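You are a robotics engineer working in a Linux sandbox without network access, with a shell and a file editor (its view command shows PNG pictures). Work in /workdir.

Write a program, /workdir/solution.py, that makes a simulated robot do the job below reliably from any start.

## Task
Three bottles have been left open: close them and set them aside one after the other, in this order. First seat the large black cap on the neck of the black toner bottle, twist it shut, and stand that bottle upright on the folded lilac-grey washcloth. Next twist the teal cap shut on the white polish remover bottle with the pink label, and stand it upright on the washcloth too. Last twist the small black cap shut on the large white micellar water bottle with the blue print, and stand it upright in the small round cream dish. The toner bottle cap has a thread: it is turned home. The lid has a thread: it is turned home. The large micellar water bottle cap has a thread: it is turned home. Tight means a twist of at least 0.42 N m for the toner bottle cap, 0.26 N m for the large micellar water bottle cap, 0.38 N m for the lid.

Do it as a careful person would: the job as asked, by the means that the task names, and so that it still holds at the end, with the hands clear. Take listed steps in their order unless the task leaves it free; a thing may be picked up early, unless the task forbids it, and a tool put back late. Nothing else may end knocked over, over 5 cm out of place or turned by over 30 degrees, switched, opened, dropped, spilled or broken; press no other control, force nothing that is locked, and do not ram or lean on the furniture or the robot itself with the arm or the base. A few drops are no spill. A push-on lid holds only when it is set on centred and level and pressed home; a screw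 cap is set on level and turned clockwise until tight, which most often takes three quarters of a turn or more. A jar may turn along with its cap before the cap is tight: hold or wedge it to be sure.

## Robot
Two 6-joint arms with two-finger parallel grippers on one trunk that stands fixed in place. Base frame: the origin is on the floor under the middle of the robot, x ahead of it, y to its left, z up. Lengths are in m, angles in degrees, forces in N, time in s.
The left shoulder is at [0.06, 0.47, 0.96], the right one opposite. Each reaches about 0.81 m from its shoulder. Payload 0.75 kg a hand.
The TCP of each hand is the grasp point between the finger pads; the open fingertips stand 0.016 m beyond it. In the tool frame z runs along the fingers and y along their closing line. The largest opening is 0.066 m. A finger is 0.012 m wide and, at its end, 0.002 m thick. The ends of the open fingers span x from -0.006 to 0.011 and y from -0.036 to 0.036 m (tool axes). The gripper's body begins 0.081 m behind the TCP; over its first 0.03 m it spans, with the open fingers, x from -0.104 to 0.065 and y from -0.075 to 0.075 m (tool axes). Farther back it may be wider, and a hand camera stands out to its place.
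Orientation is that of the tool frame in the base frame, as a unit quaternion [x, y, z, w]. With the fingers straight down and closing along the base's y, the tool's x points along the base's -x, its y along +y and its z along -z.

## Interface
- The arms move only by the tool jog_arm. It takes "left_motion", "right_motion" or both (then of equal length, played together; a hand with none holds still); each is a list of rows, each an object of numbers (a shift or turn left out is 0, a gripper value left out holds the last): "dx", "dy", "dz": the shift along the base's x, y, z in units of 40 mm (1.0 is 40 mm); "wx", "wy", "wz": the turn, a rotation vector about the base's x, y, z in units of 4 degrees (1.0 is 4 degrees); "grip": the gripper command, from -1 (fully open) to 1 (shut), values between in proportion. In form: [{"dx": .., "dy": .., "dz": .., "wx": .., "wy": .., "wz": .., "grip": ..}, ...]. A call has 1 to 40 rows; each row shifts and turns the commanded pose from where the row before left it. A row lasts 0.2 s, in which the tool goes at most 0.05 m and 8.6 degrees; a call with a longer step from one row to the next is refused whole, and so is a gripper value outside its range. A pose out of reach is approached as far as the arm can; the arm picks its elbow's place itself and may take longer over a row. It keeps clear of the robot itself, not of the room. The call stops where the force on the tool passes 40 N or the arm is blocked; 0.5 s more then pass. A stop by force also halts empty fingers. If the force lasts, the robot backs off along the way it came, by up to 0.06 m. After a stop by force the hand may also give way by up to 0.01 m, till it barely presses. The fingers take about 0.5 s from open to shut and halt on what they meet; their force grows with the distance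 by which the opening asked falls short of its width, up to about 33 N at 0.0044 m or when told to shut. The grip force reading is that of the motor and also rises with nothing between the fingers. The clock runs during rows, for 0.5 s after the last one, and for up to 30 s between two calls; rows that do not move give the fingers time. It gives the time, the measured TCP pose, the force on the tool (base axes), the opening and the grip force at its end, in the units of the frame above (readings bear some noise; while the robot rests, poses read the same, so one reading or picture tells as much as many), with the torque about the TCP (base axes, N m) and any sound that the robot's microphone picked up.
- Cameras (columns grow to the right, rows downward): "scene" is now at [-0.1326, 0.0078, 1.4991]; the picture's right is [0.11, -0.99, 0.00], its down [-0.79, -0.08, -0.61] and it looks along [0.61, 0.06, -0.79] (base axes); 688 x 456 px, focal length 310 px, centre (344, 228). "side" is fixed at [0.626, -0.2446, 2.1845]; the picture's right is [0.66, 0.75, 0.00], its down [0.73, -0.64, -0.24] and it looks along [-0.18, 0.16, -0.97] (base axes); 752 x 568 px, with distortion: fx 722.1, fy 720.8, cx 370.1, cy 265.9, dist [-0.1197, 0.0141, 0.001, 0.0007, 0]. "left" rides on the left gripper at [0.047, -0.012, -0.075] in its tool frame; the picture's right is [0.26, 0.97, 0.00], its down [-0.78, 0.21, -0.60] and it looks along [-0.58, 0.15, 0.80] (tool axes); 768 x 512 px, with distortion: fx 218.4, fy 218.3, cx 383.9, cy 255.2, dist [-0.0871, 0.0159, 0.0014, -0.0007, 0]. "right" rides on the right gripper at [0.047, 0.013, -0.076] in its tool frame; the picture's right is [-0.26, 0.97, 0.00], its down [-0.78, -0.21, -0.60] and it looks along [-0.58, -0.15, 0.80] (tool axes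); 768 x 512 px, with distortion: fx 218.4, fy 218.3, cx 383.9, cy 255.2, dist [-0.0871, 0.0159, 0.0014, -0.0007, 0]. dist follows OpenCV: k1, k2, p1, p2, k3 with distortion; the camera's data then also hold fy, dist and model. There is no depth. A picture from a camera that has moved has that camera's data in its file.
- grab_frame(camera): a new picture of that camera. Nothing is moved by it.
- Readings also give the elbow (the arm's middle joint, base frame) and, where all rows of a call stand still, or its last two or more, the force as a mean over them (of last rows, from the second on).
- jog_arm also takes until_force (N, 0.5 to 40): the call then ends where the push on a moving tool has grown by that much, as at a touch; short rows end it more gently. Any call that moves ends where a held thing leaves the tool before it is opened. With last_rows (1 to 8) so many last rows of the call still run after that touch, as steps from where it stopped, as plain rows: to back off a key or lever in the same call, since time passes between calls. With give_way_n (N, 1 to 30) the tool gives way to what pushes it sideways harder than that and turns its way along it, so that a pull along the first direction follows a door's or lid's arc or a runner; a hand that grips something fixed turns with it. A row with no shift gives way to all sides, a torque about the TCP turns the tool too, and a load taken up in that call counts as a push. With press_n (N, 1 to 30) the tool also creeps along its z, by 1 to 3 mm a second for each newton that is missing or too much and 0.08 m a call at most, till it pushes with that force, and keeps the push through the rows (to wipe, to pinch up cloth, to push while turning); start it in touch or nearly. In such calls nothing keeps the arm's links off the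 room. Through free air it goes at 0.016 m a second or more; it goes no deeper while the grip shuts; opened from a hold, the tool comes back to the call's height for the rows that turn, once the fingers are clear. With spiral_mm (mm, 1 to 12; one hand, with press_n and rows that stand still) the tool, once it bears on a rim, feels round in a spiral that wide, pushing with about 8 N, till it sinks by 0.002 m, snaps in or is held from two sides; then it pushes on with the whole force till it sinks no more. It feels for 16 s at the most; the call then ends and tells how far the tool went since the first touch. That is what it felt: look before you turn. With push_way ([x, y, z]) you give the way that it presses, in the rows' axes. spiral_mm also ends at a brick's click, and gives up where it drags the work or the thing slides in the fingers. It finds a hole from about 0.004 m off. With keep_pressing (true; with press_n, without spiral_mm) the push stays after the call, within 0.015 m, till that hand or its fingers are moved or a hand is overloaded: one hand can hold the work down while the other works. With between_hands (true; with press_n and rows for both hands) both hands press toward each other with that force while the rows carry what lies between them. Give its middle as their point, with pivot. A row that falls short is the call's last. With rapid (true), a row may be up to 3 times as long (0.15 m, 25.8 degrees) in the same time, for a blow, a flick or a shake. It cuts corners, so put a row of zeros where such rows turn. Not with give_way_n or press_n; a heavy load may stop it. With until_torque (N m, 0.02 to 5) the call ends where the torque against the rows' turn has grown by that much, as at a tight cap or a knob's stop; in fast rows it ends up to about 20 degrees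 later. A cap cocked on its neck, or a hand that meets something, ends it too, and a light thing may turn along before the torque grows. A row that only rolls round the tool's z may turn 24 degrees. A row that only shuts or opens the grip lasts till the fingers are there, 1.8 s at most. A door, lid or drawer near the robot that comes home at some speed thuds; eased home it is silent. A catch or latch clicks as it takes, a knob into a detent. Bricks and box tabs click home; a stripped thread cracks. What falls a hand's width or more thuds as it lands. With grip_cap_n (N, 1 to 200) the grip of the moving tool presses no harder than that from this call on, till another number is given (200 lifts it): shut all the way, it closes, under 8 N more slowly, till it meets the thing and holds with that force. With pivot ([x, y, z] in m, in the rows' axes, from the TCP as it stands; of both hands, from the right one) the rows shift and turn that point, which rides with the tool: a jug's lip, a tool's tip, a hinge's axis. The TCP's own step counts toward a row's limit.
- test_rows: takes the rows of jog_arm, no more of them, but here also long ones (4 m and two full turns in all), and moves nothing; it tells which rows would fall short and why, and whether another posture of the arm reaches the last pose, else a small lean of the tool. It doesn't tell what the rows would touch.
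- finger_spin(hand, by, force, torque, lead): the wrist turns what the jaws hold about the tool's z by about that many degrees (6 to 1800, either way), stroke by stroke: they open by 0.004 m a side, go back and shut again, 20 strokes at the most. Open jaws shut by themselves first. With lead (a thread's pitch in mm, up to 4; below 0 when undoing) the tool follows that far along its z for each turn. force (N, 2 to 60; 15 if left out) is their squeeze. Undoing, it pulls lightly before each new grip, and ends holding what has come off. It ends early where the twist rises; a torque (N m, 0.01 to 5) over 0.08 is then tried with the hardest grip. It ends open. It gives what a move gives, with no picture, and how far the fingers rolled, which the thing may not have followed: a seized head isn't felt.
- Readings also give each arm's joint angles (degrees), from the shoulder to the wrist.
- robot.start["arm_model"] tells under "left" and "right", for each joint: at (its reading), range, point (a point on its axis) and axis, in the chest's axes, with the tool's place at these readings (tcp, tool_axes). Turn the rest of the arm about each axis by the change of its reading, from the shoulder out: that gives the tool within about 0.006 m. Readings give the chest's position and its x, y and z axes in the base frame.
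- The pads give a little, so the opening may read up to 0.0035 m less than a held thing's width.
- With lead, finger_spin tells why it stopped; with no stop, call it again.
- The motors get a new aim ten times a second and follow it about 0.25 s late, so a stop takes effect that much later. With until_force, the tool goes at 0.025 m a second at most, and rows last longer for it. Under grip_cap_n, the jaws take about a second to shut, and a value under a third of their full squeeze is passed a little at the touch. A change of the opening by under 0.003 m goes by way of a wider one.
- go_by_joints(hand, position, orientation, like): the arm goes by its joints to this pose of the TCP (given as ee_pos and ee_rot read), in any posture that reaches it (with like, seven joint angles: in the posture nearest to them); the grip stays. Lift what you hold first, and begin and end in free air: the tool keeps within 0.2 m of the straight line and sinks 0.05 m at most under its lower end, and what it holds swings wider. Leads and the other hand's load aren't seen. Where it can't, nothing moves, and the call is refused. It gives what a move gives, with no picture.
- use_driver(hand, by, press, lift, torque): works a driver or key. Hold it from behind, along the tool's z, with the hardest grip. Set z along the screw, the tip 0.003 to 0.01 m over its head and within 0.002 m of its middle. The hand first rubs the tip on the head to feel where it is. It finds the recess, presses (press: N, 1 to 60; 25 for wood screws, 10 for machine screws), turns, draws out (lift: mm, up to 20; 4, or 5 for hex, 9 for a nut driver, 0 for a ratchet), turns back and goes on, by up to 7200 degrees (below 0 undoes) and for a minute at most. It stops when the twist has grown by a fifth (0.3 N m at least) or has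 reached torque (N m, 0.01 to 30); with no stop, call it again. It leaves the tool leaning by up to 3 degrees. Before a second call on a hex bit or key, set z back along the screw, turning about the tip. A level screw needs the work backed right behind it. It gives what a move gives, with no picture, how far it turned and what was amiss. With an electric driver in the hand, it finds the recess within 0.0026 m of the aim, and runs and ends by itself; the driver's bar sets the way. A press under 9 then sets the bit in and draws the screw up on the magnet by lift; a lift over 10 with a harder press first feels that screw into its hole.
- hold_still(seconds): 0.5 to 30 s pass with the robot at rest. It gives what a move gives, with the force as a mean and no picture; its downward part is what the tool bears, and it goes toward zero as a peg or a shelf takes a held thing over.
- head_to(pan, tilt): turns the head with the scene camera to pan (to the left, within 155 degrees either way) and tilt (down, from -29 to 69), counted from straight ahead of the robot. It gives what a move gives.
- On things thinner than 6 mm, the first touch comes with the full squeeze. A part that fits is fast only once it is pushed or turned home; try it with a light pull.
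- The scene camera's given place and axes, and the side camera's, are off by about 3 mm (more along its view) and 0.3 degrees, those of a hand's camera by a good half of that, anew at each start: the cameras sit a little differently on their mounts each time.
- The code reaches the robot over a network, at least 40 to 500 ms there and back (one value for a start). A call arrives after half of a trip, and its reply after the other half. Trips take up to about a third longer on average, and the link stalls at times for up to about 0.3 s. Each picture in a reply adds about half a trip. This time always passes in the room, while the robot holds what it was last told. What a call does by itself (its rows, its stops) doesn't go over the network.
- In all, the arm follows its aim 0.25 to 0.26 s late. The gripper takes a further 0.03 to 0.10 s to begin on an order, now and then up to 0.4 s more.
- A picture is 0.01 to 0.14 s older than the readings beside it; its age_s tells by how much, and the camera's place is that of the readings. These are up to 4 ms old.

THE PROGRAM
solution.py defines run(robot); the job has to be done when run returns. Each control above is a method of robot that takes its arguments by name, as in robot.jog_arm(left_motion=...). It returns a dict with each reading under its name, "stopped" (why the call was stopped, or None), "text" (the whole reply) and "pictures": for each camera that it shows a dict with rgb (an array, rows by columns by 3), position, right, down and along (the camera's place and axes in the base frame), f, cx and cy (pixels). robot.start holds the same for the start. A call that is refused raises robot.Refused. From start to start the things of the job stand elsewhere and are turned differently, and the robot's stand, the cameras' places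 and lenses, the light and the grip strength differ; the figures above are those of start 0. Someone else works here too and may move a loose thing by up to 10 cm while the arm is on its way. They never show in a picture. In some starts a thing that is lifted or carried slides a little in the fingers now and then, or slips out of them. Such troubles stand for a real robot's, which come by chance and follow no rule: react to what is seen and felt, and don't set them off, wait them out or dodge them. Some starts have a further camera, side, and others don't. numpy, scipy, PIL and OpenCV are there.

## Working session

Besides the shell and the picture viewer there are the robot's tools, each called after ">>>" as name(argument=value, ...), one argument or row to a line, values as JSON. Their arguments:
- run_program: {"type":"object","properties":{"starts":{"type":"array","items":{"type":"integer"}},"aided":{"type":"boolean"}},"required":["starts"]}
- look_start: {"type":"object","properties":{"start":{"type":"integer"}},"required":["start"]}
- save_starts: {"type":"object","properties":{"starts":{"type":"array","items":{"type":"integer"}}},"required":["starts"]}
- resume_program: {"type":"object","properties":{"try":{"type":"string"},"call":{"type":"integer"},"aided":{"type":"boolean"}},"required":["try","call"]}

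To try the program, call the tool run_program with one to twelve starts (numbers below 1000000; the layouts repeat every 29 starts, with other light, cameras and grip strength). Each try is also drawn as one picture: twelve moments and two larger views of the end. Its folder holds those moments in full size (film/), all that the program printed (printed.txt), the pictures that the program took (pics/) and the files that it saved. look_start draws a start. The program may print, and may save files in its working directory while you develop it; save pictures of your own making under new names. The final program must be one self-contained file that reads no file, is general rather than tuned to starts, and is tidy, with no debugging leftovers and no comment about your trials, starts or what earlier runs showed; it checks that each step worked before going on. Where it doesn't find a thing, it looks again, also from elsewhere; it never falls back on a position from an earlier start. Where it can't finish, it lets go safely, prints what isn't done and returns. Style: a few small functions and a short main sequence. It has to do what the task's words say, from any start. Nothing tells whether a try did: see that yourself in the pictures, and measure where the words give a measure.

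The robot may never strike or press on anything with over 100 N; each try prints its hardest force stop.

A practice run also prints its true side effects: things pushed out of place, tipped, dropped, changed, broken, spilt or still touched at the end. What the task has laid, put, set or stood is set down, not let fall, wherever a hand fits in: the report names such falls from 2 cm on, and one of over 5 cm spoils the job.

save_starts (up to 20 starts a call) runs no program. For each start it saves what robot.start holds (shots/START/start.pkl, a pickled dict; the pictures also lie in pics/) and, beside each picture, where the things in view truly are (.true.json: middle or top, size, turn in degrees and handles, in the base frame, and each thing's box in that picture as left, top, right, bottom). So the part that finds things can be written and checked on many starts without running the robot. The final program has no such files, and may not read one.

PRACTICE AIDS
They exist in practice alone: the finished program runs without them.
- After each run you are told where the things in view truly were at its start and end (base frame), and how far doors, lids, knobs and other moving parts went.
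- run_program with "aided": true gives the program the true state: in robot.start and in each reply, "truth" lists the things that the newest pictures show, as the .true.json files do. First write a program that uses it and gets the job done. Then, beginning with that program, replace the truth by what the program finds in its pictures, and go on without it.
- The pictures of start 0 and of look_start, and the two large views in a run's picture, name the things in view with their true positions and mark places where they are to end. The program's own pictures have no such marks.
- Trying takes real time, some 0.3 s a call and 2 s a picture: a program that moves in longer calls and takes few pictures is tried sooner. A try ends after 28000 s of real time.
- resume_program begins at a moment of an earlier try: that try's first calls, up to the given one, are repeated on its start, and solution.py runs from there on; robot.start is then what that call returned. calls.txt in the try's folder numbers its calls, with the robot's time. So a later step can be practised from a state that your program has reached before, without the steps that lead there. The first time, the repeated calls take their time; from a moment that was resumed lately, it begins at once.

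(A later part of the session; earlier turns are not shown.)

>>> run_program(
  starts=[2012,2013,2014,2015,2016,2017,2018,2019,2020,2021,2022,2023],
)

```text
start 2012: the program ran to its end; ended at 588 s after 336 calls; force stops 0; side effects: none; picture: runs/037_start2012/film.png
truly, at the start (base frame, m): toner bottle middle [0.342, -0.194, 0.898], turned 55.0 degrees; washcloth middle [0.589, 0.106, 0.825], its own corners [[0.654, 0.251, 0.823], [0.438, 0.071, 0.823], [0.441, 0.065, 0.829], [0.656, 0.245, 0.829]], 53% lying open; polish remover bottle middle [0.487, -0.219, 0.886], turned -38.0 degrees; large micellar water bottle middle [0.512, -0.31, 0.887], turned 100.0 degrees; trinket dish middle [0.472, -0.085, 0.837], turned -138.0 degrees; toner bottle cap middle [0.304, -0.148, 0.84], turned -135.0 degrees; lid middle [0.347, -0.106, 0.829], turned -135.0 degrees; large micellar water bottle cap middle [0.396, -0.141, 0.829], turned -135.0 degrees
truly, at the end (base frame, m): toner bottle middle [0.619, 0.127, 0.906], turned 80.0 degrees; washcloth middle [0.59, 0.106, 0.825], its own corners [[0.654, 0.251, 0.823], [0.439, 0.071, 0.823], [0.442, 0.065, 0.829], [0.656, 0.245, 0.829]], 53% lying open; polish remover bottle middle [0.556, 0.068, 0.895], turned -14.0 degrees; large micellar water bottle middle [0.474, -0.086, 0.892], turned 141.0 degrees; trinket dish middle [0.472, -0.085, 0.837], turned -138.0 degrees; toner bottle cap middle [0.619, 0.127, 0.99], turned 71.0 degrees; large micellar water bottle cap middle [0.474, -0.086, 0.954], turned 166.0 degrees; lid middle [0.557, 0.067, 0.956], turned -167.0 degrees; fitness watch middle [0.693, 0.799, 0.829], turned -75.0 degrees
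truly, parts that move: cold tap turns from 0 (shut) to 120 (open) degrees: 0 at the start, 0 to 0 on the way, 0 at the end; door knob turns from 0 (shut) to 50 (open) degrees: -0 at the start, -0 to -0 on the way, -0 at the end; hot tap turns from 0 (shut) to 120 (open) degrees: 0 at the start, 0 to 0 on the way, 0 at the end; floss box lid turns from 0 (shut) to 110 (open) degrees: -0 at the start, -0 to -0 on the way, -0 at the end

start 2013: the program ran to its end; ended at 478 s after 303 calls; force stops 0; side effects: none; picture: runs/037_start2013/film.png
truly, at the start (base frame, m): toner bottle middle [0.407, -0.187, 0.898], turned -135.0 degrees; washcloth middle [0.625, 0.141, 0.825], its own corners [[0.689, 0.286, 0.823], [0.474, 0.107, 0.823], [0.476, 0.1, 0.829], [0.691, 0.28, 0.829]], 53% lying open; polish remover bottle middle [0.511, -0.141, 0.886], turned -137.0 degrees; large micellar water bottle middle [0.544, -0.296, 0.887], turned -103.0 degrees; trinket dish middle [0.457, -0.008, 0.837], turned -106.0 degrees; toner bottle cap middle [0.339, -0.113, 0.84], turned -135.0 degrees; lid middle [0.382, -0.071, 0.829], turned -135.0 degrees; large micellar water bottle cap middle [0.431, -0.106, 0.829], turned -135.0 degrees; latch bolt middle [0.645, -0.585, 0.977], slid to -0.0 (shut 0.0, open 0.013); door knob middle [0.605, -0.626, 0.977], turned to -0.0 degrees (shut 0.0, open 50.0)
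truly, at the end (base frame, m): toner bottle middle [0.669, 0.179, 0.906], turned -97.0 degrees; washcloth middle [0.625, 0.141, 0.825], its own corners [[0.689, 0.286, 0.823], [0.474, 0.107, 0.823], [0.477, 0.101, 0.829], [0.691, 0.28, 0.829]], 52% lying open; polish remover bottle middle [0.606, 0.117, 0.895], turned -99.0 degrees; large micellar water bottle middle [0.456, -0.012, 0.892], turned -60.0 degrees; trinket dish middle [0.457, -0.009, 0.837], turned -106.0 degrees; toner bottle cap middle [0.669, 0.179, 0.99], turned 93.0 degrees; lid middle [0.606, 0.117, 0.956], turned 86.0 degrees; large micellar water bottle cap middle [0.456, -0.012, 0.954], turned -155.0 degrees
truly, parts that move: latch bolt slides from 0 (shut) to 13 (open) mm: -0 at the start, -0 to -0 on the way, -0 at the end; door knob turns from 0 (shut) to 50 (open) degrees: -0 at the start, -0 to -0 on the way, -0 at the end; cold tap turns from 0 (shut) to 120 (open) degrees: 0 at the start, 0 to 0 on the way, 0 at the end; hot tap turns from 0 (shut) to 120 (open) degrees: 0 at the start, 0 to 0 on the way, 0 at the end; floss box lid turns from 0 (shut) to 110 (open) degrees: -0 at the start, -0 to -0 on the way, -0 at the end

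start 2014: the program ran to its end; ended at 495 s after 310 calls; force stops 0; side effects: none; picture: runs/037_start2014/film.png
truly, at the start (base frame, m): toner bottle middle [0.43, -0.143, 0.898], turned -128.0 degrees; washcloth middle [0.66, 0.177, 0.825], its own corners [[0.724, 0.322, 0.823], [0.509, 0.142, 0.823], [0.512, 0.136, 0.829], [0.726, 0.316, 0.829]], 53% lying open; polish remover bottle middle [0.503, -0.12, 0.886], turned -112.0 degrees; large micellar water bottle middle [0.595, -0.268, 0.887], turned 89.0 degrees; trinket dish middle [0.53, -0.004, 0.837], turned -139.0 degrees; toner bottle cap middle [0.375, -0.078, 0.84], turned -135.0 degrees; lid middle [0.417, -0.035, 0.829], turned -135.0 degrees; large micellar water bottle cap middle [0.467, -0.071, 0.829], turned -135.0 degrees
truly, at the end (base frame, m): toner bottle middle [0.702, 0.209, 0.906], turned -96.0 degrees; washcloth middle [0.66, 0.177, 0.825], its own corners [[0.724, 0.322, 0.823], [0.509, 0.142, 0.823], [0.512, 0.136, 0.829], [0.726, 0.316, 0.829]], 53% lying open; polish remover bottle middle [0.637, 0.154, 0.895], turned -77.0 degrees; large micellar water bottle middle [0.529, -0.005, 0.892], turned 119.0 degrees; trinket dish middle [0.53, -0.004, 0.837], turned -139.0 degrees; toner bottle cap middle [0.702, 0.209, 0.99], turned 94.0 degrees; lid middle [0.637, 0.154, 0.956], turned 46.0 degrees
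truly, parts that move: door knob turns from 0 (shut) to 50 (open) degrees: -0 at the start, -0 to -0 on the way, -0 at the end; cold tap turns from 0 (shut) to 120 (open) degrees: 0 at the start, 0 to 0 on the way, 0 at the end; latch bolt slides from 0 (shut) to 13 (open) mm: -0 at the start, -0 to -0 on the way, -0 at the end; hot tap turns from 0 (shut) to 120 (open) degrees: 0 at the start, 0 to 0 on the way, 0 at the end; floss box lid turns from 0 (shut) to 110 (open) degrees: -0 at the start, -0 to -0 on the way, -0 at the end

start 2015: the program ran to its end; ended at 694 s after 340 calls; force stops 0; side effects: none; picture: runs/037_start2015/film.png
truly, at the start (base frame, m): toner bottle middle [0.351, -0.221, 0.898], turned 144.0 degrees; washcloth middle [0.589, 0.106, 0.825], its own corners [[0.654, 0.251, 0.823], [0.438, 0.071, 0.823], [0.441, 0.065, 0.829], [0.656, 0.245, 0.829]], 53% lying open; polish remover bottle middle [0.439, -0.206, 0.886], turned 106.0 degrees; large micellar water bottle middle [0.474, -0.327, 0.887], turned -75.0 degrees; trinket dish middle [0.45, -0.045, 0.837], turned -45.0 degrees; door knob middle [0.57, -0.661, 0.977], turned to -0.0 degrees (shut 0.0, open 50.0); toner bottle cap middle [0.304, -0.148, 0.84], turned -135.0 degrees; large micellar water bottle cap middle [0.396, -0.141, 0.829], turned -135.0 degrees; lid middle [0.346, -0.106, 0.829], turned -135.0 degrees
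truly, at the end (base frame, m): toner bottle middle [0.629, 0.144, 0.906], turned -179.0 degrees; washcloth middle [0.589, 0.106, 0.825], its own corners [[0.654, 0.251, 0.823], [0.439, 0.071, 0.823], [0.441, 0.065, 0.829], [0.656, 0.245, 0.829]], 53% lying open; polish remover bottle middle [0.567, 0.087, 0.895], turned 135.0 degrees; large micellar water bottle middle [0.454, -0.043, 0.892], turned -27.0 degrees; trinket dish middle [0.45, -0.045, 0.837], turned -45.0 degrees; toner bottle cap middle [0.629, 0.144, 0.99], turned 78.0 degrees; lid middle [0.568, 0.088, 0.956], turned 62.0 degrees; large micellar water bottle cap middle [0.454, -0.043, 0.954], turned -152.0 degrees; fitness watch middle [0.693, 0.799, 0.829], turned -75.0 degrees
truly, parts that move: door knob turns from 0 (shut) to 50 (open) degrees: -0 at the start, -0 to -0 on the way, -0 at the end; cold tap turns from 0 (shut) to 120 (open) degrees: 0 at the start, 0 to 0 on the way, 0 at the end; hot tap turns from 0 (shut) to 120 (open) degrees: 0 at the start, 0 to 0 on the way, 0 at the end; floss box lid turns from 0 (shut) to 110 (open) degrees: -0 at the start, -0 to -0 on the way, -0 at the end; latch bolt slides from 0 (shut) to 13 (open) mm: -0 at the start, -0 to -0 on the way, -0 at the end

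start 2016: the program ran to its end; ended at 535 s after 304 calls; force stops 0; side effects: none; picture: runs/037_start2016/film.png
truly, at the start (base frame, m): toner bottle middle [0.363, -0.139, 0.898], turned 133.0 degrees; washcloth middle [0.589, 0.177, 0.825], its own corners [[0.654, 0.322, 0.823], [0.438, 0.142, 0.823], [0.441, 0.136, 0.829], [0.656, 0.316, 0.829]], 53% lying open; polish remover bottle middle [0.464, -0.107, 0.886], turned 128.0 degrees; large micellar water bottle middle [0.49, -0.274, 0.887], turned 41.0 degrees; trinket dish middle [0.462, 0.017, 0.837], turned -139.0 degrees; toner bottle cap middle [0.304, -0.078, 0.84], turned -135.0 degrees; lid middle [0.346, -0.035, 0.829], turned -135.0 degrees; large micellar water bottle cap middle [0.396, -0.071, 0.829], turned -135.0 degrees
truly, at the end (base frame, m): toner bottle middle [0.632, 0.209, 0.906], turned 171.0 degrees; washcloth middle [0.589, 0.177, 0.825], its own corners [[0.654, 0.322, 0.823], [0.439, 0.142, 0.823], [0.441, 0.136, 0.829], [0.656, 0.316, 0.829]], 52% lying open; polish remover bottle middle [0.563, 0.151, 0.895], turned 151.0 degrees; large micellar water bottle middle [0.463, 0.014, 0.892], turned 73.0 degrees; trinket dish middle [0.462, 0.017, 0.837], turned -139.0 degrees; toner bottle cap middle [0.632, 0.209, 0.99], turned 97.0 degrees; lid middle [0.563, 0.151, 0.956], turned -158.0 degrees; door knob middle [0.57, -0.591, 0.977], turned to -0.0 degrees (shut 0.0, open 50.0)
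truly, parts that move: door knob turns from 0 (shut) to 50 (open) degrees: -0 at the start, -0 to -0 on the way, -0 at the end; cold tap turns from 0 (shut) to 120 (open) degrees: 0 at the start, 0 to 0 on the way, 0 at the end; hot tap turns from 0 (shut) to 120 (open) degrees: 0 at the start, 0 to 0 on the way, 0 at the end; floss box lid turns from 0 (shut) to 110 (open) degrees: -0 at the start, -0 to -0 on the way, -0 at the end; latch bolt slides from 0 (shut) to 13 (open) mm: -0 at the start, -0 to -0 on the way, -0 at the end

start 2017: the program ran to its end; ended at 639 s after 328 calls; force stops 0; side effects: none; picture: runs/037_start2017/film.png
truly, at the start (base frame, m): toner bottle middle [0.419, -0.15, 0.898], turned 113.0 degrees; washcloth middle [0.66, 0.177, 0.825], its own corners [[0.724, 0.322, 0.823], [0.509, 0.142, 0.823], [0.512, 0.136, 0.829], [0.726, 0.316, 0.829]], 53% lying open; polish remover bottle middle [0.508, -0.127, 0.886], turned -164.0 degrees; large micellar water bottle middle [0.566, -0.231, 0.887], turned 49.0 degrees; trinket dish middle [0.537, -0.002, 0.837], turned 93.0 degrees; toner bottle cap middle [0.375, -0.078, 0.84], turned -135.0 degrees; lid middle [0.417, -0.035, 0.829], turned -135.0 degrees; large micellar water bottle cap middle [0.467, -0.071, 0.829], turned -135.0 degrees
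truly, at the end (base frame, m): toner bottle middle [0.709, 0.213, 0.906], turned 145.0 degrees; washcloth middle [0.66, 0.177, 0.825], its own corners [[0.724, 0.322, 0.823], [0.509, 0.142, 0.823], [0.512, 0.136, 0.829], [0.726, 0.316, 0.829]], 52% lying open; polish remover bottle middle [0.647, 0.156, 0.895], turned -125.0 degrees; large micellar water bottle middle [0.537, -0.006, 0.892], turned 75.0 degrees; trinket dish middle [0.537, -0.002, 0.837], turned 93.0 degrees; toner bottle cap middle [0.709, 0.214, 0.99], turned 105.0 degrees; lid middle [0.646, 0.157, 0.956], turned -134.0 degrees
truly, parts that move: door knob turns from 0 (shut) to 50 (open) degrees: -0 at the start, -0 to -0 on the way, -0 at the end; cold tap turns from 0 (shut) to 120 (open) degrees: 0 at the start, 0 to 0 on the way, 0 at the end; latch bolt slides from 0 (shut) to 13 (open) mm: -0 at the start, -0 to -0 on the way, -0 at the end; hot tap turns from 0 (shut) to 120 (open) degrees: 0 at the start, 0 to 0 on the way, 0 at the end; floss box lid turns from 0 (shut) to 110 (open) degrees: -0 at the start, -0 to -0 on the way, -0 at the end

start 2018: the program ran to its end; ended at 528 s after 314 calls; force stops 0; side effects: none; picture: runs/037_start2018/film.png
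truly, at the start (base frame, m): toner bottle middle [0.33, -0.103, 0.898], turned -82.0 degrees; washcloth middle [0.554, 0.212, 0.825], its own corners [[0.618, 0.357, 0.823], [0.403, 0.177, 0.823], [0.405, 0.171, 0.829], [0.62, 0.351, 0.829]], 53% lying open; polish remover bottle middle [0.457, -0.09, 0.886], turned 139.0 degrees; large micellar water bottle middle [0.472, -0.204, 0.887], turned 59.0 degrees; trinket dish middle [0.422, 0.037, 0.837], turned -45.0 degrees; lid middle [0.311, 0.0, 0.829], turned -135.0 degrees; toner bottle cap middle [0.269, -0.042, 0.84], turned -135.0 degrees; large micellar water bottle cap middle [0.361, -0.035, 0.829], turned -135.0 degrees
truly, at the end (base frame, m): toner bottle middle [0.595, 0.24, 0.906], turned -45.0 degrees; washcloth middle [0.554, 0.212, 0.825], its own corners [[0.618, 0.357, 0.823], [0.403, 0.178, 0.823], [0.406, 0.171, 0.829], [0.62, 0.351, 0.829]], 52% lying open; polish remover bottle middle [0.538, 0.189, 0.895], turned 175.0 degrees; large micellar water bottle middle [0.419, 0.037, 0.892], turned 77.0 degrees; trinket dish middle [0.422, 0.037, 0.837], turned -45.0 degrees; toner bottle cap middle [0.596, 0.24, 0.99], turned 110.0 degrees; lid middle [0.537, 0.189, 0.956], turned 86.0 degrees; door knob middle [0.534, -0.555, 0.977], turned to -0.0 degrees (shut 0.0, open 50.0); room door middle [0.309, -0.781, 1.029], turned to 0.0 degrees (shut 0.0, open 92.0); large micellar water bottle cap middle [0.419, 0.037, 0.954], turned 78.0 degrees
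truly, parts that move: door knob turns from 0 (shut) to 50 (open) degrees: -0 at the start, -0 to -0 on the way, -0 at the end; room door turns from 0 (shut) to 92 (open) degrees: 0 at the start, 0 to 0 on the way, 0 at the end; cold tap turns from 0 (shut) to 120 (open) degrees: 0 at the start, 0 to 0 on the way, 0 at the end; hot tap turns from 0 (shut) to 120 (open) degrees: 0 at the start, 0 to 0 on the way, 0 at the end; floss box lid turns from 0 (shut) to 110 (open) degrees: -0 at the start, -0 to -0 on the way, -0 at the end

start 2019: the program ran to its end; ended at 558 s after 348 calls; force stops 0; side effects: none; picture: runs/037_start2019/film.png
truly, at the start (base frame, m): toner bottle middle [0.385, -0.159, 0.898], turned -58.0 degrees; washcloth middle [0.589, 0.177, 0.825], its own corners [[0.654, 0.322, 0.823], [0.438, 0.142, 0.823], [0.441, 0.136, 0.829], [0.656, 0.316, 0.829]], 53% lying open; polish remover bottle middle [0.468, -0.124, 0.886], turned -178.0 degrees; large micellar water bottle middle [0.509, -0.263, 0.887], turned 98.0 degrees; trinket dish middle [0.422, 0.039, 0.837], turned -158.0 degrees; lid middle [0.346, -0.035, 0.829], turned -135.0 degrees; toner bottle cap middle [0.304, -0.078, 0.84], turned -135.0 degrees; large micellar water bottle cap middle [0.396, -0.071, 0.829], turned -135.0 degrees
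truly, at the end (base frame, m): toner bottle middle [0.635, 0.206, 0.906], turned -20.0 degrees; washcloth middle [0.59, 0.177, 0.825], its own corners [[0.654, 0.322, 0.823], [0.439, 0.142, 0.823], [0.441, 0.136, 0.829], [0.656, 0.316, 0.829]], 52% lying open; polish remover bottle middle [0.568, 0.153, 0.895], turned -153.0 degrees; large micellar water bottle middle [0.422, 0.038, 0.892], turned 128.0 degrees; trinket dish middle [0.422, 0.039, 0.837], turned -158.0 degrees; toner bottle cap middle [0.635, 0.206, 0.99], turned 121.0 degrees; lid middle [0.568, 0.153, 0.956], turned 155.0 degrees; door knob middle [0.57, -0.591, 0.977], turned to -0.0 degrees (shut 0.0, open 50.0); large micellar water bottle cap middle [0.422, 0.038, 0.954], turned 117.0 degrees
truly, parts that move: door knob turns from 0 (shut) to 50 (open) degrees: -0 at the start, -0 to -0 on the way, -0 at the end; cold tap turns from 0 (shut) to 120 (open) degrees: 0 at the start, 0 to 0 on the way, 0 at the end; hot tap turns from 0 (shut) to 120 (open) degrees: 0 at the start, 0 to 0 on the way, 0 at the end; floss box lid turns from 0 (shut) to 110 (open) degrees: -0 at the start, -0 to -0 on the way, -0 at the end
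Trouble: the left hand has no firm hold of the polish remover bottle

start 2020: the program ran to its end; ended at 222 s after 133 calls; force stops 0; side effects: none; picture: runs/037_start2020/film.png
truly, at the start (base frame, m): toner bottle middle [0.397, -0.086, 0.898], turned -90.0 degrees; washcloth middle [0.625, 0.212, 0.825], its own corners [[0.689, 0.357, 0.823], [0.474, 0.177, 0.823], [0.476, 0.171, 0.829], [0.691, 0.351, 0.829]], 53% lying open; polish remover bottle middle [0.508, -0.088, 0.886], turned 178.0 degrees; large micellar water bottle middle [0.57, -0.201, 0.887], turned -3.0 degrees; trinket dish middle [0.496, 0.048, 0.837], turned -123.0 degrees; toner bottle cap middle [0.339, -0.042, 0.84], turned -135.0 degrees; lid middle [0.382, 0.0, 0.829], turned -135.0 degrees; large micellar water bottle cap middle [0.431, -0.035, 0.829], turned -135.0 degrees; door knob middle [0.605, -0.555, 0.977], turned to -0.0 degrees (shut 0.0, open 50.0)
truly, at the end (base frame, m): toner bottle middle [0.397, -0.086, 0.898], turned -90.0 degrees; washcloth middle [0.625, 0.212, 0.825], its own corners [[0.689, 0.357, 0.823], [0.474, 0.177, 0.823], [0.476, 0.171, 0.829], [0.691, 0.351, 0.829]], 53% lying open; polish remover bottle middle [0.508, -0.088, 0.886], turned 178.0 degrees; large micellar water bottle middle [0.57, -0.201, 0.887], turned -3.0 degrees; trinket dish middle [0.496, 0.048, 0.837], turned -123.0 degrees; toner bottle cap middle [0.339, -0.042, 0.84], turned -135.0 degrees; door knob middle [0.605, -0.555, 0.977], turned to -0.0 degrees (shut 0.0, open 50.0)
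truly, parts that move: door knob turns from 0 (shut) to 50 (open) degrees: -0 at the start, -0 to -0 on the way, -0 at the end; cold tap turns from 0 (shut) to 120 (open) degrees: 0 at the start, 0 to 0 on the way, 0 at the end; latch bolt slides from 0 (shut) to 13 (open) mm: -0 at the start, -0 to -0 on the way, -0 at the end
Trouble: there is no room for the toner bottle
Trouble: there is no room for the toner bottle
Trouble: there is no room for the toner bottle
Trouble: there is no room for the toner bottle
Trouble: there is no room for the toner bottle
Trouble: there is no room for the toner bottle
Trouble: there is no room for the toner bottle
Trouble: there is no room for the toner bottle
Trouble: there is no room for the toner bottle
Trouble: there is no room for the toner bottle
Trouble: there is no room for the toner bottle
Trouble: there is no room for the toner bottle
Trouble: there is no room for the toner bottle
Trouble: there is no room for the toner bottle
Not done: the toner bottle is not closed
Not done: the polish remover bottle is not closed
Not done: the micellar water bottle is not closed

start 2021: the program ran to its end; ended at 527 s after 301 calls; force stops 0; side effects: none; picture: runs/037_start2021/film.png
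truly, at the start (base frame, m): toner bottle middle [0.314, -0.105, 0.898], turned -22.0 degrees; washcloth middle [0.554, 0.212, 0.825], its own corners [[0.618, 0.357, 0.823], [0.403, 0.177, 0.823], [0.405, 0.171, 0.829], [0.62, 0.351, 0.829]], 53% lying open; polish remover bottle middle [0.442, -0.115, 0.886], turned -27.0 degrees; large micellar water bottle middle [0.434, -0.221, 0.887], turned -169.0 degrees; trinket dish middle [0.428, 0.049, 0.837], turned 118.0 degrees; lid middle [0.311, 0.0, 0.829], turned -135.0 degrees; toner bottle cap middle [0.269, -0.042, 0.84], turned -135.0 degrees; large micellar water bottle cap middle [0.361, -0.035, 0.829], turned -135.0 degrees
truly, at the end (base frame, m): toner bottle middle [0.589, 0.246, 0.906], turned 21.0 degrees; washcloth middle [0.554, 0.212, 0.825], its own corners [[0.618, 0.357, 0.823], [0.404, 0.178, 0.823], [0.406, 0.172, 0.829], [0.62, 0.351, 0.829]], 52% lying open; polish remover bottle middle [0.525, 0.192, 0.895], turned 33.0 degrees; large micellar water bottle middle [0.426, 0.053, 0.892], turned -146.0 degrees; trinket dish middle [0.428, 0.049, 0.837], turned 118.0 degrees; toner bottle cap middle [0.589, 0.245, 0.99], turned 118.0 degrees; lid middle [0.525, 0.192, 0.956], turned 83.0 degrees; door knob middle [0.534, -0.555, 0.977], turned to -0.0 degrees (shut 0.0, open 50.0); large micellar water bottle cap middle [0.426, 0.053, 0.954], turned 109.0 degrees; room door middle [0.309, -0.781, 1.029], turned to 0.0 degrees (shut 0.0, open 92.0)
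truly, parts that move: door knob turns from 0 (shut) to 50 (open) degrees: -0 at the start, -0 to -0 on the way, -0 at the end; room door turns from 0 (shut) to 92 (open) degrees: 0 at the start, 0 to 0 on the way, 0 at the end; cold tap turns from 0 (shut) to 120 (open) degrees: 0 at the start, 0 to 0 on the way, 0 at the end; hot tap turns from 0 (shut) to 120 (open) degrees: 0 at the start, 0 to 0 on the way, 0 at the end; floss box lid turns from 0 (shut) to 110 (open) degrees: -0 at the start, -0 to -0 on the way, -0 at the end; latch bolt slides from 0 (shut) to 13 (open) mm: -0 at the start, -0 to -0 on the way, -0 at the end

start 2022: the program ran to its end; ended at 472 s after 311 calls; force stops 0; side effects: none; picture: runs/037_start2022/film.png
truly, at the start (base frame, m): toner bottle middle [0.367, -0.128, 0.898], turned -3.0 degrees; washcloth middle [0.589, 0.177, 0.825], its own corners [[0.654, 0.322, 0.823], [0.438, 0.142, 0.823], [0.441, 0.136, 0.829], [0.656, 0.316, 0.829]], 53% lying open; polish remover bottle middle [0.508, -0.17, 0.886], turned -75.0 degrees; large micellar water bottle middle [0.538, -0.292, 0.887], turned 171.0 degrees; trinket dish middle [0.428, 0.033, 0.837], turned 159.0 degrees; toner bottle cap middle [0.304, -0.078, 0.84], turned -135.0 degrees; lid middle [0.346, -0.035, 0.829], turned -135.0 degrees; large micellar water bottle cap middle [0.396, -0.071, 0.829], turned -135.0 degrees
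truly, at the end (base frame, m): toner bottle middle [0.629, 0.206, 0.906], turned 30.0 degrees; washcloth middle [0.59, 0.177, 0.825], its own corners [[0.654, 0.322, 0.823], [0.439, 0.142, 0.823], [0.441, 0.136, 0.829], [0.656, 0.316, 0.829]], 52% lying open; polish remover bottle middle [0.567, 0.15, 0.895], turned -34.0 degrees; large micellar water bottle middle [0.428, 0.032, 0.892], turned -157.0 degrees; trinket dish middle [0.428, 0.033, 0.837], turned 159.0 degrees; toner bottle cap middle [0.629, 0.206, 0.99], turned 89.0 degrees; lid middle [0.566, 0.15, 0.956], turned 178.0 degrees; door knob middle [0.57, -0.591, 0.977], turned to -0.0 degrees (shut 0.0, open 50.0); large micellar water bottle cap middle [0.428, 0.032, 0.954], turned 100.0 degrees
truly, parts that move: door knob turns from 0 (shut) to 50 (open) degrees: -0 at the start, -0 to -0 on the way, -0 at the end; latch bolt slides from 0 (shut) to 13 (open) mm: -0 at the start, -0 to -0 on the way, -0 at the end; cold tap turns from 0 (shut) to 120 (open) degrees: 0 at the start, 0 to 0 on the way, 0 at the end; hot tap turns from 0 (shut) to 120 (open) degrees: 0 at the start, 0 to 0 on the way, 0 at the end; floss box lid turns from 0 (shut) to 110 (open) degrees: -0 at the start, -0 to -0 on the way, -0 at the end

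start 2023: the program ran to its end; ended at 561 s after 297 calls; force stops 0; side effects: none; picture: runs/037_start2023/film.png
truly, at the start (base frame, m): toner bottle middle [0.332, -0.161, 0.898], turned -4.0 degrees; washcloth middle [0.554, 0.141, 0.825], its own corners [[0.618, 0.287, 0.823], [0.403, 0.107, 0.823], [0.405, 0.101, 0.829], [0.62, 0.28, 0.829]], 53% lying open; polish remover bottle middle [0.428, -0.142, 0.886], turned 64.0 degrees; large micellar water bottle middle [0.467, -0.264, 0.887], turned 128.0 degrees; trinket dish middle [0.393, -0.006, 0.837], turned 134.0 degrees; lid middle [0.311, -0.071, 0.829], turned -135.0 degrees; toner bottle cap middle [0.269, -0.113, 0.84], turned -135.0 degrees; large micellar water bottle cap middle [0.361, -0.106, 0.829], turned -135.0 degrees; door knob middle [0.534, -0.626, 0.977], turned to -0.0 degrees (shut 0.0, open 50.0)
truly, at the end (base frame, m): toner bottle middle [0.581, 0.169, 0.906], turned 27.0 degrees; washcloth middle [0.554, 0.141, 0.825], its own corners [[0.618, 0.287, 0.823], [0.403, 0.107, 0.823], [0.406, 0.101, 0.829], [0.62, 0.28, 0.829]], 52% lying open; polish remover bottle middle [0.507, 0.115, 0.895], turned 88.0 degrees; large micellar water bottle middle [0.392, -0.005, 0.892], turned 158.0 degrees; trinket dish middle [0.393, -0.006, 0.837], turned 134.0 degrees; toner bottle cap middle [0.582, 0.17, 0.99], turned 90.0 degrees; lid middle [0.508, 0.114, 0.956], turned 169.0 degrees; large micellar water bottle cap middle [0.392, -0.005, 0.954], turned 119.0 degrees; door knob middle [0.534, -0.626, 0.977], turned to -0.0 degrees (shut 0.0, open 50.0); fitness watch middle [0.657, 0.835, 0.829], turned -75.0 degrees
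truly, parts that move: door knob turns from 0 (shut) to 50 (open) degrees: -0 at the start, -0 to -0 on the way, -0 at the end; cold tap turns from 0 (shut) to 120 (open) degrees: 0 at the start, 0 to 0 on the way, 0 at the end; hot tap turns from 0 (shut) to 120 (open) degrees: 0 at the start, 0 to 0 on the way, 0 at the end
```

```bash
cd /workdir && ls && wc -l src/* && cat src/10_head.py src/60_plan.py
```

```text
V.pkl
a.txt
a1.py
a10.py
a11.py
a12.py
a13.py
a14.py
a15.py
a16.py
a17.py
a18.py
a2.py
a3.py
a4.py
a5.py
a6.py
a7.py
a8.py
a9.py
build.sh
dbg1.py
dev
ds.py
e1.py
e10.py
e11.py
e12.py
e13.py
e2.py
e20.py
e21.py
e22.py
e3.py
e4.py
e5.py
e6.py
e7.py
e8.py
e9.py
ends.py
final.sh
final_034.py
gaps.py
j1.py
kin.py
l.sh
l.txt
lib.py
m.py
m1.txt
m2.txt
m_scene.png
m_side.png
mk0.txt
mock.py
mx0.txt
mx1.txt
mx2.txt
old
p1.py
p2.py
p3.py
p4.py
pics
r.py
r.txt
runs
s.sh
shots
slides.py
solution.py
src
src_032
src_034
start0
sub.py
t.sh
tools.py
v.png
v1.png
v2.png
vis.py
  109 src/10_head.py
  100 src/20_thing.py
  131 src/30_view.py
   92 src/35_find.py
  251 src/40_arm.py
  199 src/50_world.py
  141 src/60_plan.py
  265 src/70_steps.py
 1288 total
"""Close three bottles and set them aside.

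The right hand works from above: it brings each bottle within reach of both arms and puts its cap on.
The left hand works from the side: it holds the bottle against the twist and carries it to its place.
All the things are round, so they are found by fitting their outlines to the pictures. The same fit
keeps track of how far each hand truly is from where its motors say.
"""
import copy
import itertools

import cv2
import numpy as np
from scipy.spatial.transform import Rotation

X, Y, Z = np.eye(3)
DEG = np.pi / 180

# Bottle, cap, twist, and the spot where the bottle ends: so far along the washcloth from its middle, or the dish.
JOB = (("toner bottle", "large black cap", 0.42, 0.045),
       ("polish remover bottle", "teal cap", 0.38, -0.037),
       ("micellar water bottle", "small black cap", 0.26, "dish"))
ROUNDS = 14

COUNTER_HEIGHT, COUNTER_THICKNESS = 0.82, 0.02
SINK_MIDDLE, SINK_RADII = np.array([0.275, 0.402]), np.array([0.165, 0.252])  # from the counter's corner
CLOTH_SIZE, CLOTH_THICKNESS = np.array([0.28, 0.138]), 0.009
DISH_FLOOR = 0.005
HOME_DEPTH = 0.0135  # how far a tight cap reaches down over the neck

# In mm: the side profile as (radius, height), the radius of the opening in the top, the height of a grip
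# from above, and rings (colour, radius, height) on which the thing shows a colour.
THINGS = {
    "toner bottle": dict(
        profile=[(20, 0), (22, 3), (22, 128), (20.3, 132), (9.2, 143), (9.2, 156)], bore=7.8, grip=117,
        marks=[("black", 14, 12), ("black", 14, 70), ("black", 14, 120)]),
    "dish": dict(
        profile=[(32.5, 0), (39.5, 4), (40.5, 25), (43, 33)], bore=38.8, grip=0, marks=[("cream", 28, 25)]),
    "teal cap": dict(profile=[(13.7, 0), (13, 17), (12.5, 18)], bore=0, grip=19.5, marks=[("teal", 7, 12)]),
    "large black cap": dict(profile=[(19.8, 0), (19.6, 39), (19, 40)], bore=0, grip=34, marks=[("black", 11, 4)]),
    "small black cap": dict(profile=[(12.8, 0), (12.6, 16.8), (12, 17.8)], bore=0, grip=19.5, marks=[("black", 7, 2)]),
    "micellar water bottle": dict(
        profile=[(25, 0), (27, 3), (27, 102), (25.5, 105), (9.2, 121), (9.2, 134)], bore=7.7, grip=93,
        marks=[("bluish", 16, 35), ("white", 17, 103), ("dim", 3, 134)]),
    "polish remover bottle": dict(
        profile=[(21, 0), (24, 4), (24, 91), (21.3, 96.7), (11, 113.5), (11, 126)], bore=0, grip=83, mouth=133,
        marks=[("reddish", 14, 40), ("white", 15, 93), ("dim", 5, 126)]),
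}
STANDING = np.array([0.01, 0.01, 1e-4, 1e-3, 1e-3])  # how unsure the pose of a thing on the counter is
GOOD_MATCH, PLAIN_TO_SEE = 0.45, 0.28
UNSEEN = 0.35  # how much of any colour a hidden pixel is taken to show

SHOULDER = {"left": np.array([0.06, 0.47, 0.96]), "right": np.array([0.06, -0.47, 0.96])}
JOINT_SIGN = {"left": np.array([-1, 1, 1, -1, 1, -1]), "right": np.ones(6)}
JOINT_AXES = (Z, Y, Y, Z, Y, Z)
JOINT_SPREAD = np.array([2, 1, 1.5, 3.5, 3, 3]) * DEG
HAND_LENGTH, FINGERTIP, FULL_OPENING, PAD_GIVE = 0.1997, 0.016, 0.066, 0.002
WRIST_REACH = (0.87, 1.07), (0.588, 0.565)  # at these heights of the TCP; an arm that is stretched further moves badly
LINKS = (0 * Z, 0.05955 * X + 0.3 * Z, 0.3 * Z, 0 * Z, 0 * Z, HAND_LENGTH * Z)
FINGER_OUTLINE = np.array([[17.8, 54.8, -30], [9.2, 32.8, 16], [-1.2, 32.6, 16], [-17.4, 37.1, -30]]) / 1000
# How far a joint's command runs ahead of the joint while its angle grows or shrinks.
LEAD_GROWING = np.array([0.14, -0.25, 0.0, 0.12, 0.15, 0.18]) * DEG
LEAD_SHRINKING = np.array([-0.14, -2.38, -0.72, -0.12, -0.3, -0.18]) * DEG
WRIST_FRICTION, TWIST_MARGIN, LIGHT_PUSH, FIRM_GRIP = 0.1, 0.12, 4, 15
SIDE_LEAN = 80 * DEG
FIRST_ROLL, ROLL_LIMIT = -148 * DEG, 168 * DEG
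HEAD_POSES = ((-5, 50), (8, 55), (-18, 45))  # pan and tilt in degrees
PARKED = {"left": np.array([0.5, 0.47, 1.02]), "right": np.array([0.25, -0.35, 1.1])}
# Rounds of places from which the right hand looks: along the counter's two edges, and the roll in degrees.
VIEWPOINTS = (((0.08, 0.06, 0), (0.19, 0.06, -20), (0.27, 0.06, 10)),
              ((0.33, 0.05, -40), (0.19, 0.09, 40), (0.05, 0.13, -40)))
LEAST_ROOM, ENOUGH_ROOM, AMPLE_ROOM = 0.003, 0.008, 0.018
EASY_REACH, FULL_REACH = 0.7, 0.765  # of the left hand as it points outward
LIFTS = (0.04, 0.06, 0.155, 0.2)
TRAVEL_HEIGHT, SIDE_TRAVEL_HEIGHT = COUNTER_HEIGHT + 0.22, COUNTER_HEIGHT + 0.115


class Trouble(Exception):
    """A step did not work."""


def turn(vector):
    return Rotation.from_rotvec(vector).as_matrix()


def length(vectors):
    return np.linalg.norm(vectors, axis=-1)


def unit(vectors):
    return vectors / (length(vectors)[..., None] + 1e-12)


def ring(radius, count):
    angles = np.linspace(0, 2 * np.pi, count, endpoint=False)
    return radius * np.c_[np.cos(angles), np.sin(angles), 0 * angles]


def grid(xs, ys, zs=(0,)):
    return np.stack(np.meshgrid(xs, ys, zs), -1).reshape(-1, 3)


def filled(corners):
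    """Points all over the convex body with these corners."""
    return np.linspace(corners[:, None], corners[None], 9).reshape(-1, 3)


MOUNT_SHIFTS = grid(*[np.linspace(-0.005, 0.005, 21)] * 3)


def room(points, things):
    """How near each set of points comes to the things."""
    return np.min([thing.distance(points).min(-1) for thing in things] + [np.full(points.shape[:-2], AMPLE_ROOM)], 0)


def along(corners, count):
    return np.concatenate([np.linspace(a, b, count) for a, b in zip(corners, corners[1:])])


def top_grip(arm, thing, others, held_lean=None):
    """The room that the best grip from above leaves, with its lean and roll. More lean has to pay off in room."""
    way = arm.way_in(thing)
    least = arm.least_lean(way[1])
    options = [(0, roll) for roll in sorted(np.arange(-150, 151, 15) * DEG, key=abs) if least < 0]
    options += [(lean, 0) for lean in np.array([12, 24, 36]) * DEG if lean > least]
    best = (-1, 0, 0)
    for lean, roll in (option for option in options if held_lean in (None, option[0])):
        left = room(arm.swept(along(way, 3), lean, roll, FULL_OPENING), others).min()
        if left > best[0] + 0.001 + 2 * max(best[0], 0) * (lean - best[1]):
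            best = (left, lean, roll)
        if left >= AMPLE_ROOM:
            break
    return best


def side_room(arm, bottle, others):
    """The room that the grip from the side leaves. It shrinks to none as the arm gets stretched."""
    way = arm.way_in(bottle)
    slack = (FULL_REACH - length(way[-1] - SHOULDER[arm.side])) / (FULL_REACH - EASY_REACH)
    return min(slack * AMPLE_ROOM, room(arm.swept(along(way, 5), SIDE_LEAN, 0, FULL_OPENING), others).min())


def best_place(world, thing, room_at):
    """Where a thing should stand: where it does if there is enough room, else the roomiest place near it."""
    best = room_at(thing) if thing in world.known else -1, thing.foot
    if best[0] > ENOUGH_ROOM:
        return thing.foot
    for place in sorted(world.counter.places(0.01, thing.radius + 0.015), key=lambda place: length(place - thing.foot)):
        moved = thing.moved(place)
        left = min(room(moved.rings(), world.besides(thing)), world.cloth.distance(place) - thing.radius - 0.01)
        if left > best[0] + 0.001:
            left = min(left, room_at(moved))
        if left > best[0] + 0.001:
            best = left, place
        if left >= AMPLE_ROOM:
            break
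    if best[0] < 0:
        raise Trouble(f"there is no room for the {thing.name}")
    return best[1]


def hindrance(world, thing):
    """The open bottle or loose cap that has to make way before a thing can be gripped from above, if any."""
    right = world.right
    best = top_grip(right, thing, world.besides(thing))[0], None
    if best[0] > LEAST_ROOM:
        return None
    for other in world.besides(thing, world.things["dish"]):
        left = min(top_grip(right, thing, world.besides(thing, other))[0], top_grip(right, other, world.besides(other))[0])
        if left > best[0] + 0.001 and not other.closed:
            best = left, other
    return best[1]


def waiting_place(world, neighbour, thing):
    """Where a neighbour leaves room to grip a thing. A short way counts as room, to keep it off the place of work."""
    right = world.right
    lean = top_grip(right, neighbour, world.besides(neighbour))[1]

    def room_at(moved):
        left = min(top_grip(right, moved, world.besides(neighbour), lean)[0],
                   top_grip(right, thing, world.besides(thing, neighbour) + [moved])[0])
        return 2 * left - length(moved.foot - neighbour.foot) / 4

    return best_place(world, neighbour, room_at)


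def pick_place(world, cap, bottle):
    """Where the cap can be picked up with the fingers straight down, once its bottle has made way."""
    right = world.right
    if top_grip(right, cap, world.besides(cap, bottle), 0)[0] > 0:
        return cap.foot
    leans = 0, top_grip(right, cap, world.besides(cap))[1]

    def room_at(moved):
        if right.least_lean(moved.at(0.1)) >= 0:
            return -1
        return min(top_grip(right, moved, world.besides(cap), lean)[0] for lean in leans)

    return best_place(world, cap, room_at)


def work_place(world, bottle, cap=None):
    """Where the left hand can hold the bottle, and the right one can fetch its cap and twist it on."""
    right, others = world.right, world.besides(bottle, cap)
    lean = top_grip(right, bottle, world.besides(bottle))[1]

    def room_at(moved):
        top = moved.at(moved.mouth + 0.02)
        if cap and right.least_lean(top + cap.grip_height * Z) > 0:
            return -1
        rooms = [side_room(world.left, moved, others)]
        if cap:
            rooms.append(room(np.r_[ring(0.04, 20) + top - 0.03 * Z, ring(0.08, 40) + top + 0.03 * Z], others))
            rooms.append(top_grip(right, cap, others + [moved], 0)[0])
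        if moved is not bottle:
            rooms.append(top_grip(right, moved, world.besides(bottle), lean)[0])
        return min(rooms)

    return best_place(world, bottle, room_at)


def free_place(world, arm):
    """Where the hand can set down what it holds."""
    world.carried()
    if arm is world.left:
        return best_place(world, arm.busy_with, lambda moved: side_room(arm, moved, world.known))
    return best_place(world, arm.busy_with, lambda moved: top_grip(arm, moved, world.known, arm.lean)[0])


def route(world, arm, goal, roll):
    """The corners of a way for the held thing to over goal: low, short, above the counter and clear of the things."""
    world.carried()
    thing, best = arm.busy_with, (np.inf, None)
    for lift in (lift for lift in LIFTS if COUNTER_HEIGHT + lift > thing.foot[2] - 0.03):
        for via in [(thing.foot + goal) / 2, *world.counter.places(0.03, 0)]:
            corners = np.array([[*point[:2], COUNTER_HEIGHT + lift] for point in (thing.foot, via, goal)])
            shifts = along(corners, 12) - thing.foot
            margin = min(world.counter.margin(thing.foot + shifts).min(), 0.03)
            cost = length(np.diff(corners, axis=0)).sum() + 4 * lift - 2 * margin
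            if cost < best[0]:
                hand = arm.swept(arm.tcp + shifts, arm.lean, np.linspace(arm.roll, roll, len(shifts)), arm.opening)
                rooms = np.minimum(room(hand, world.known), room(thing.rings() + shifts[:, None], world.known))
                cost += 1000 * ((AMPLE_ROOM - rooms) ** 2).sum()
                if cost < best[0] and rooms.min() > 0:
                    best = cost, corners
    if best[1] is None:
        raise Trouble(f"there is no free way for the {thing.name}")
    return best[1]
```

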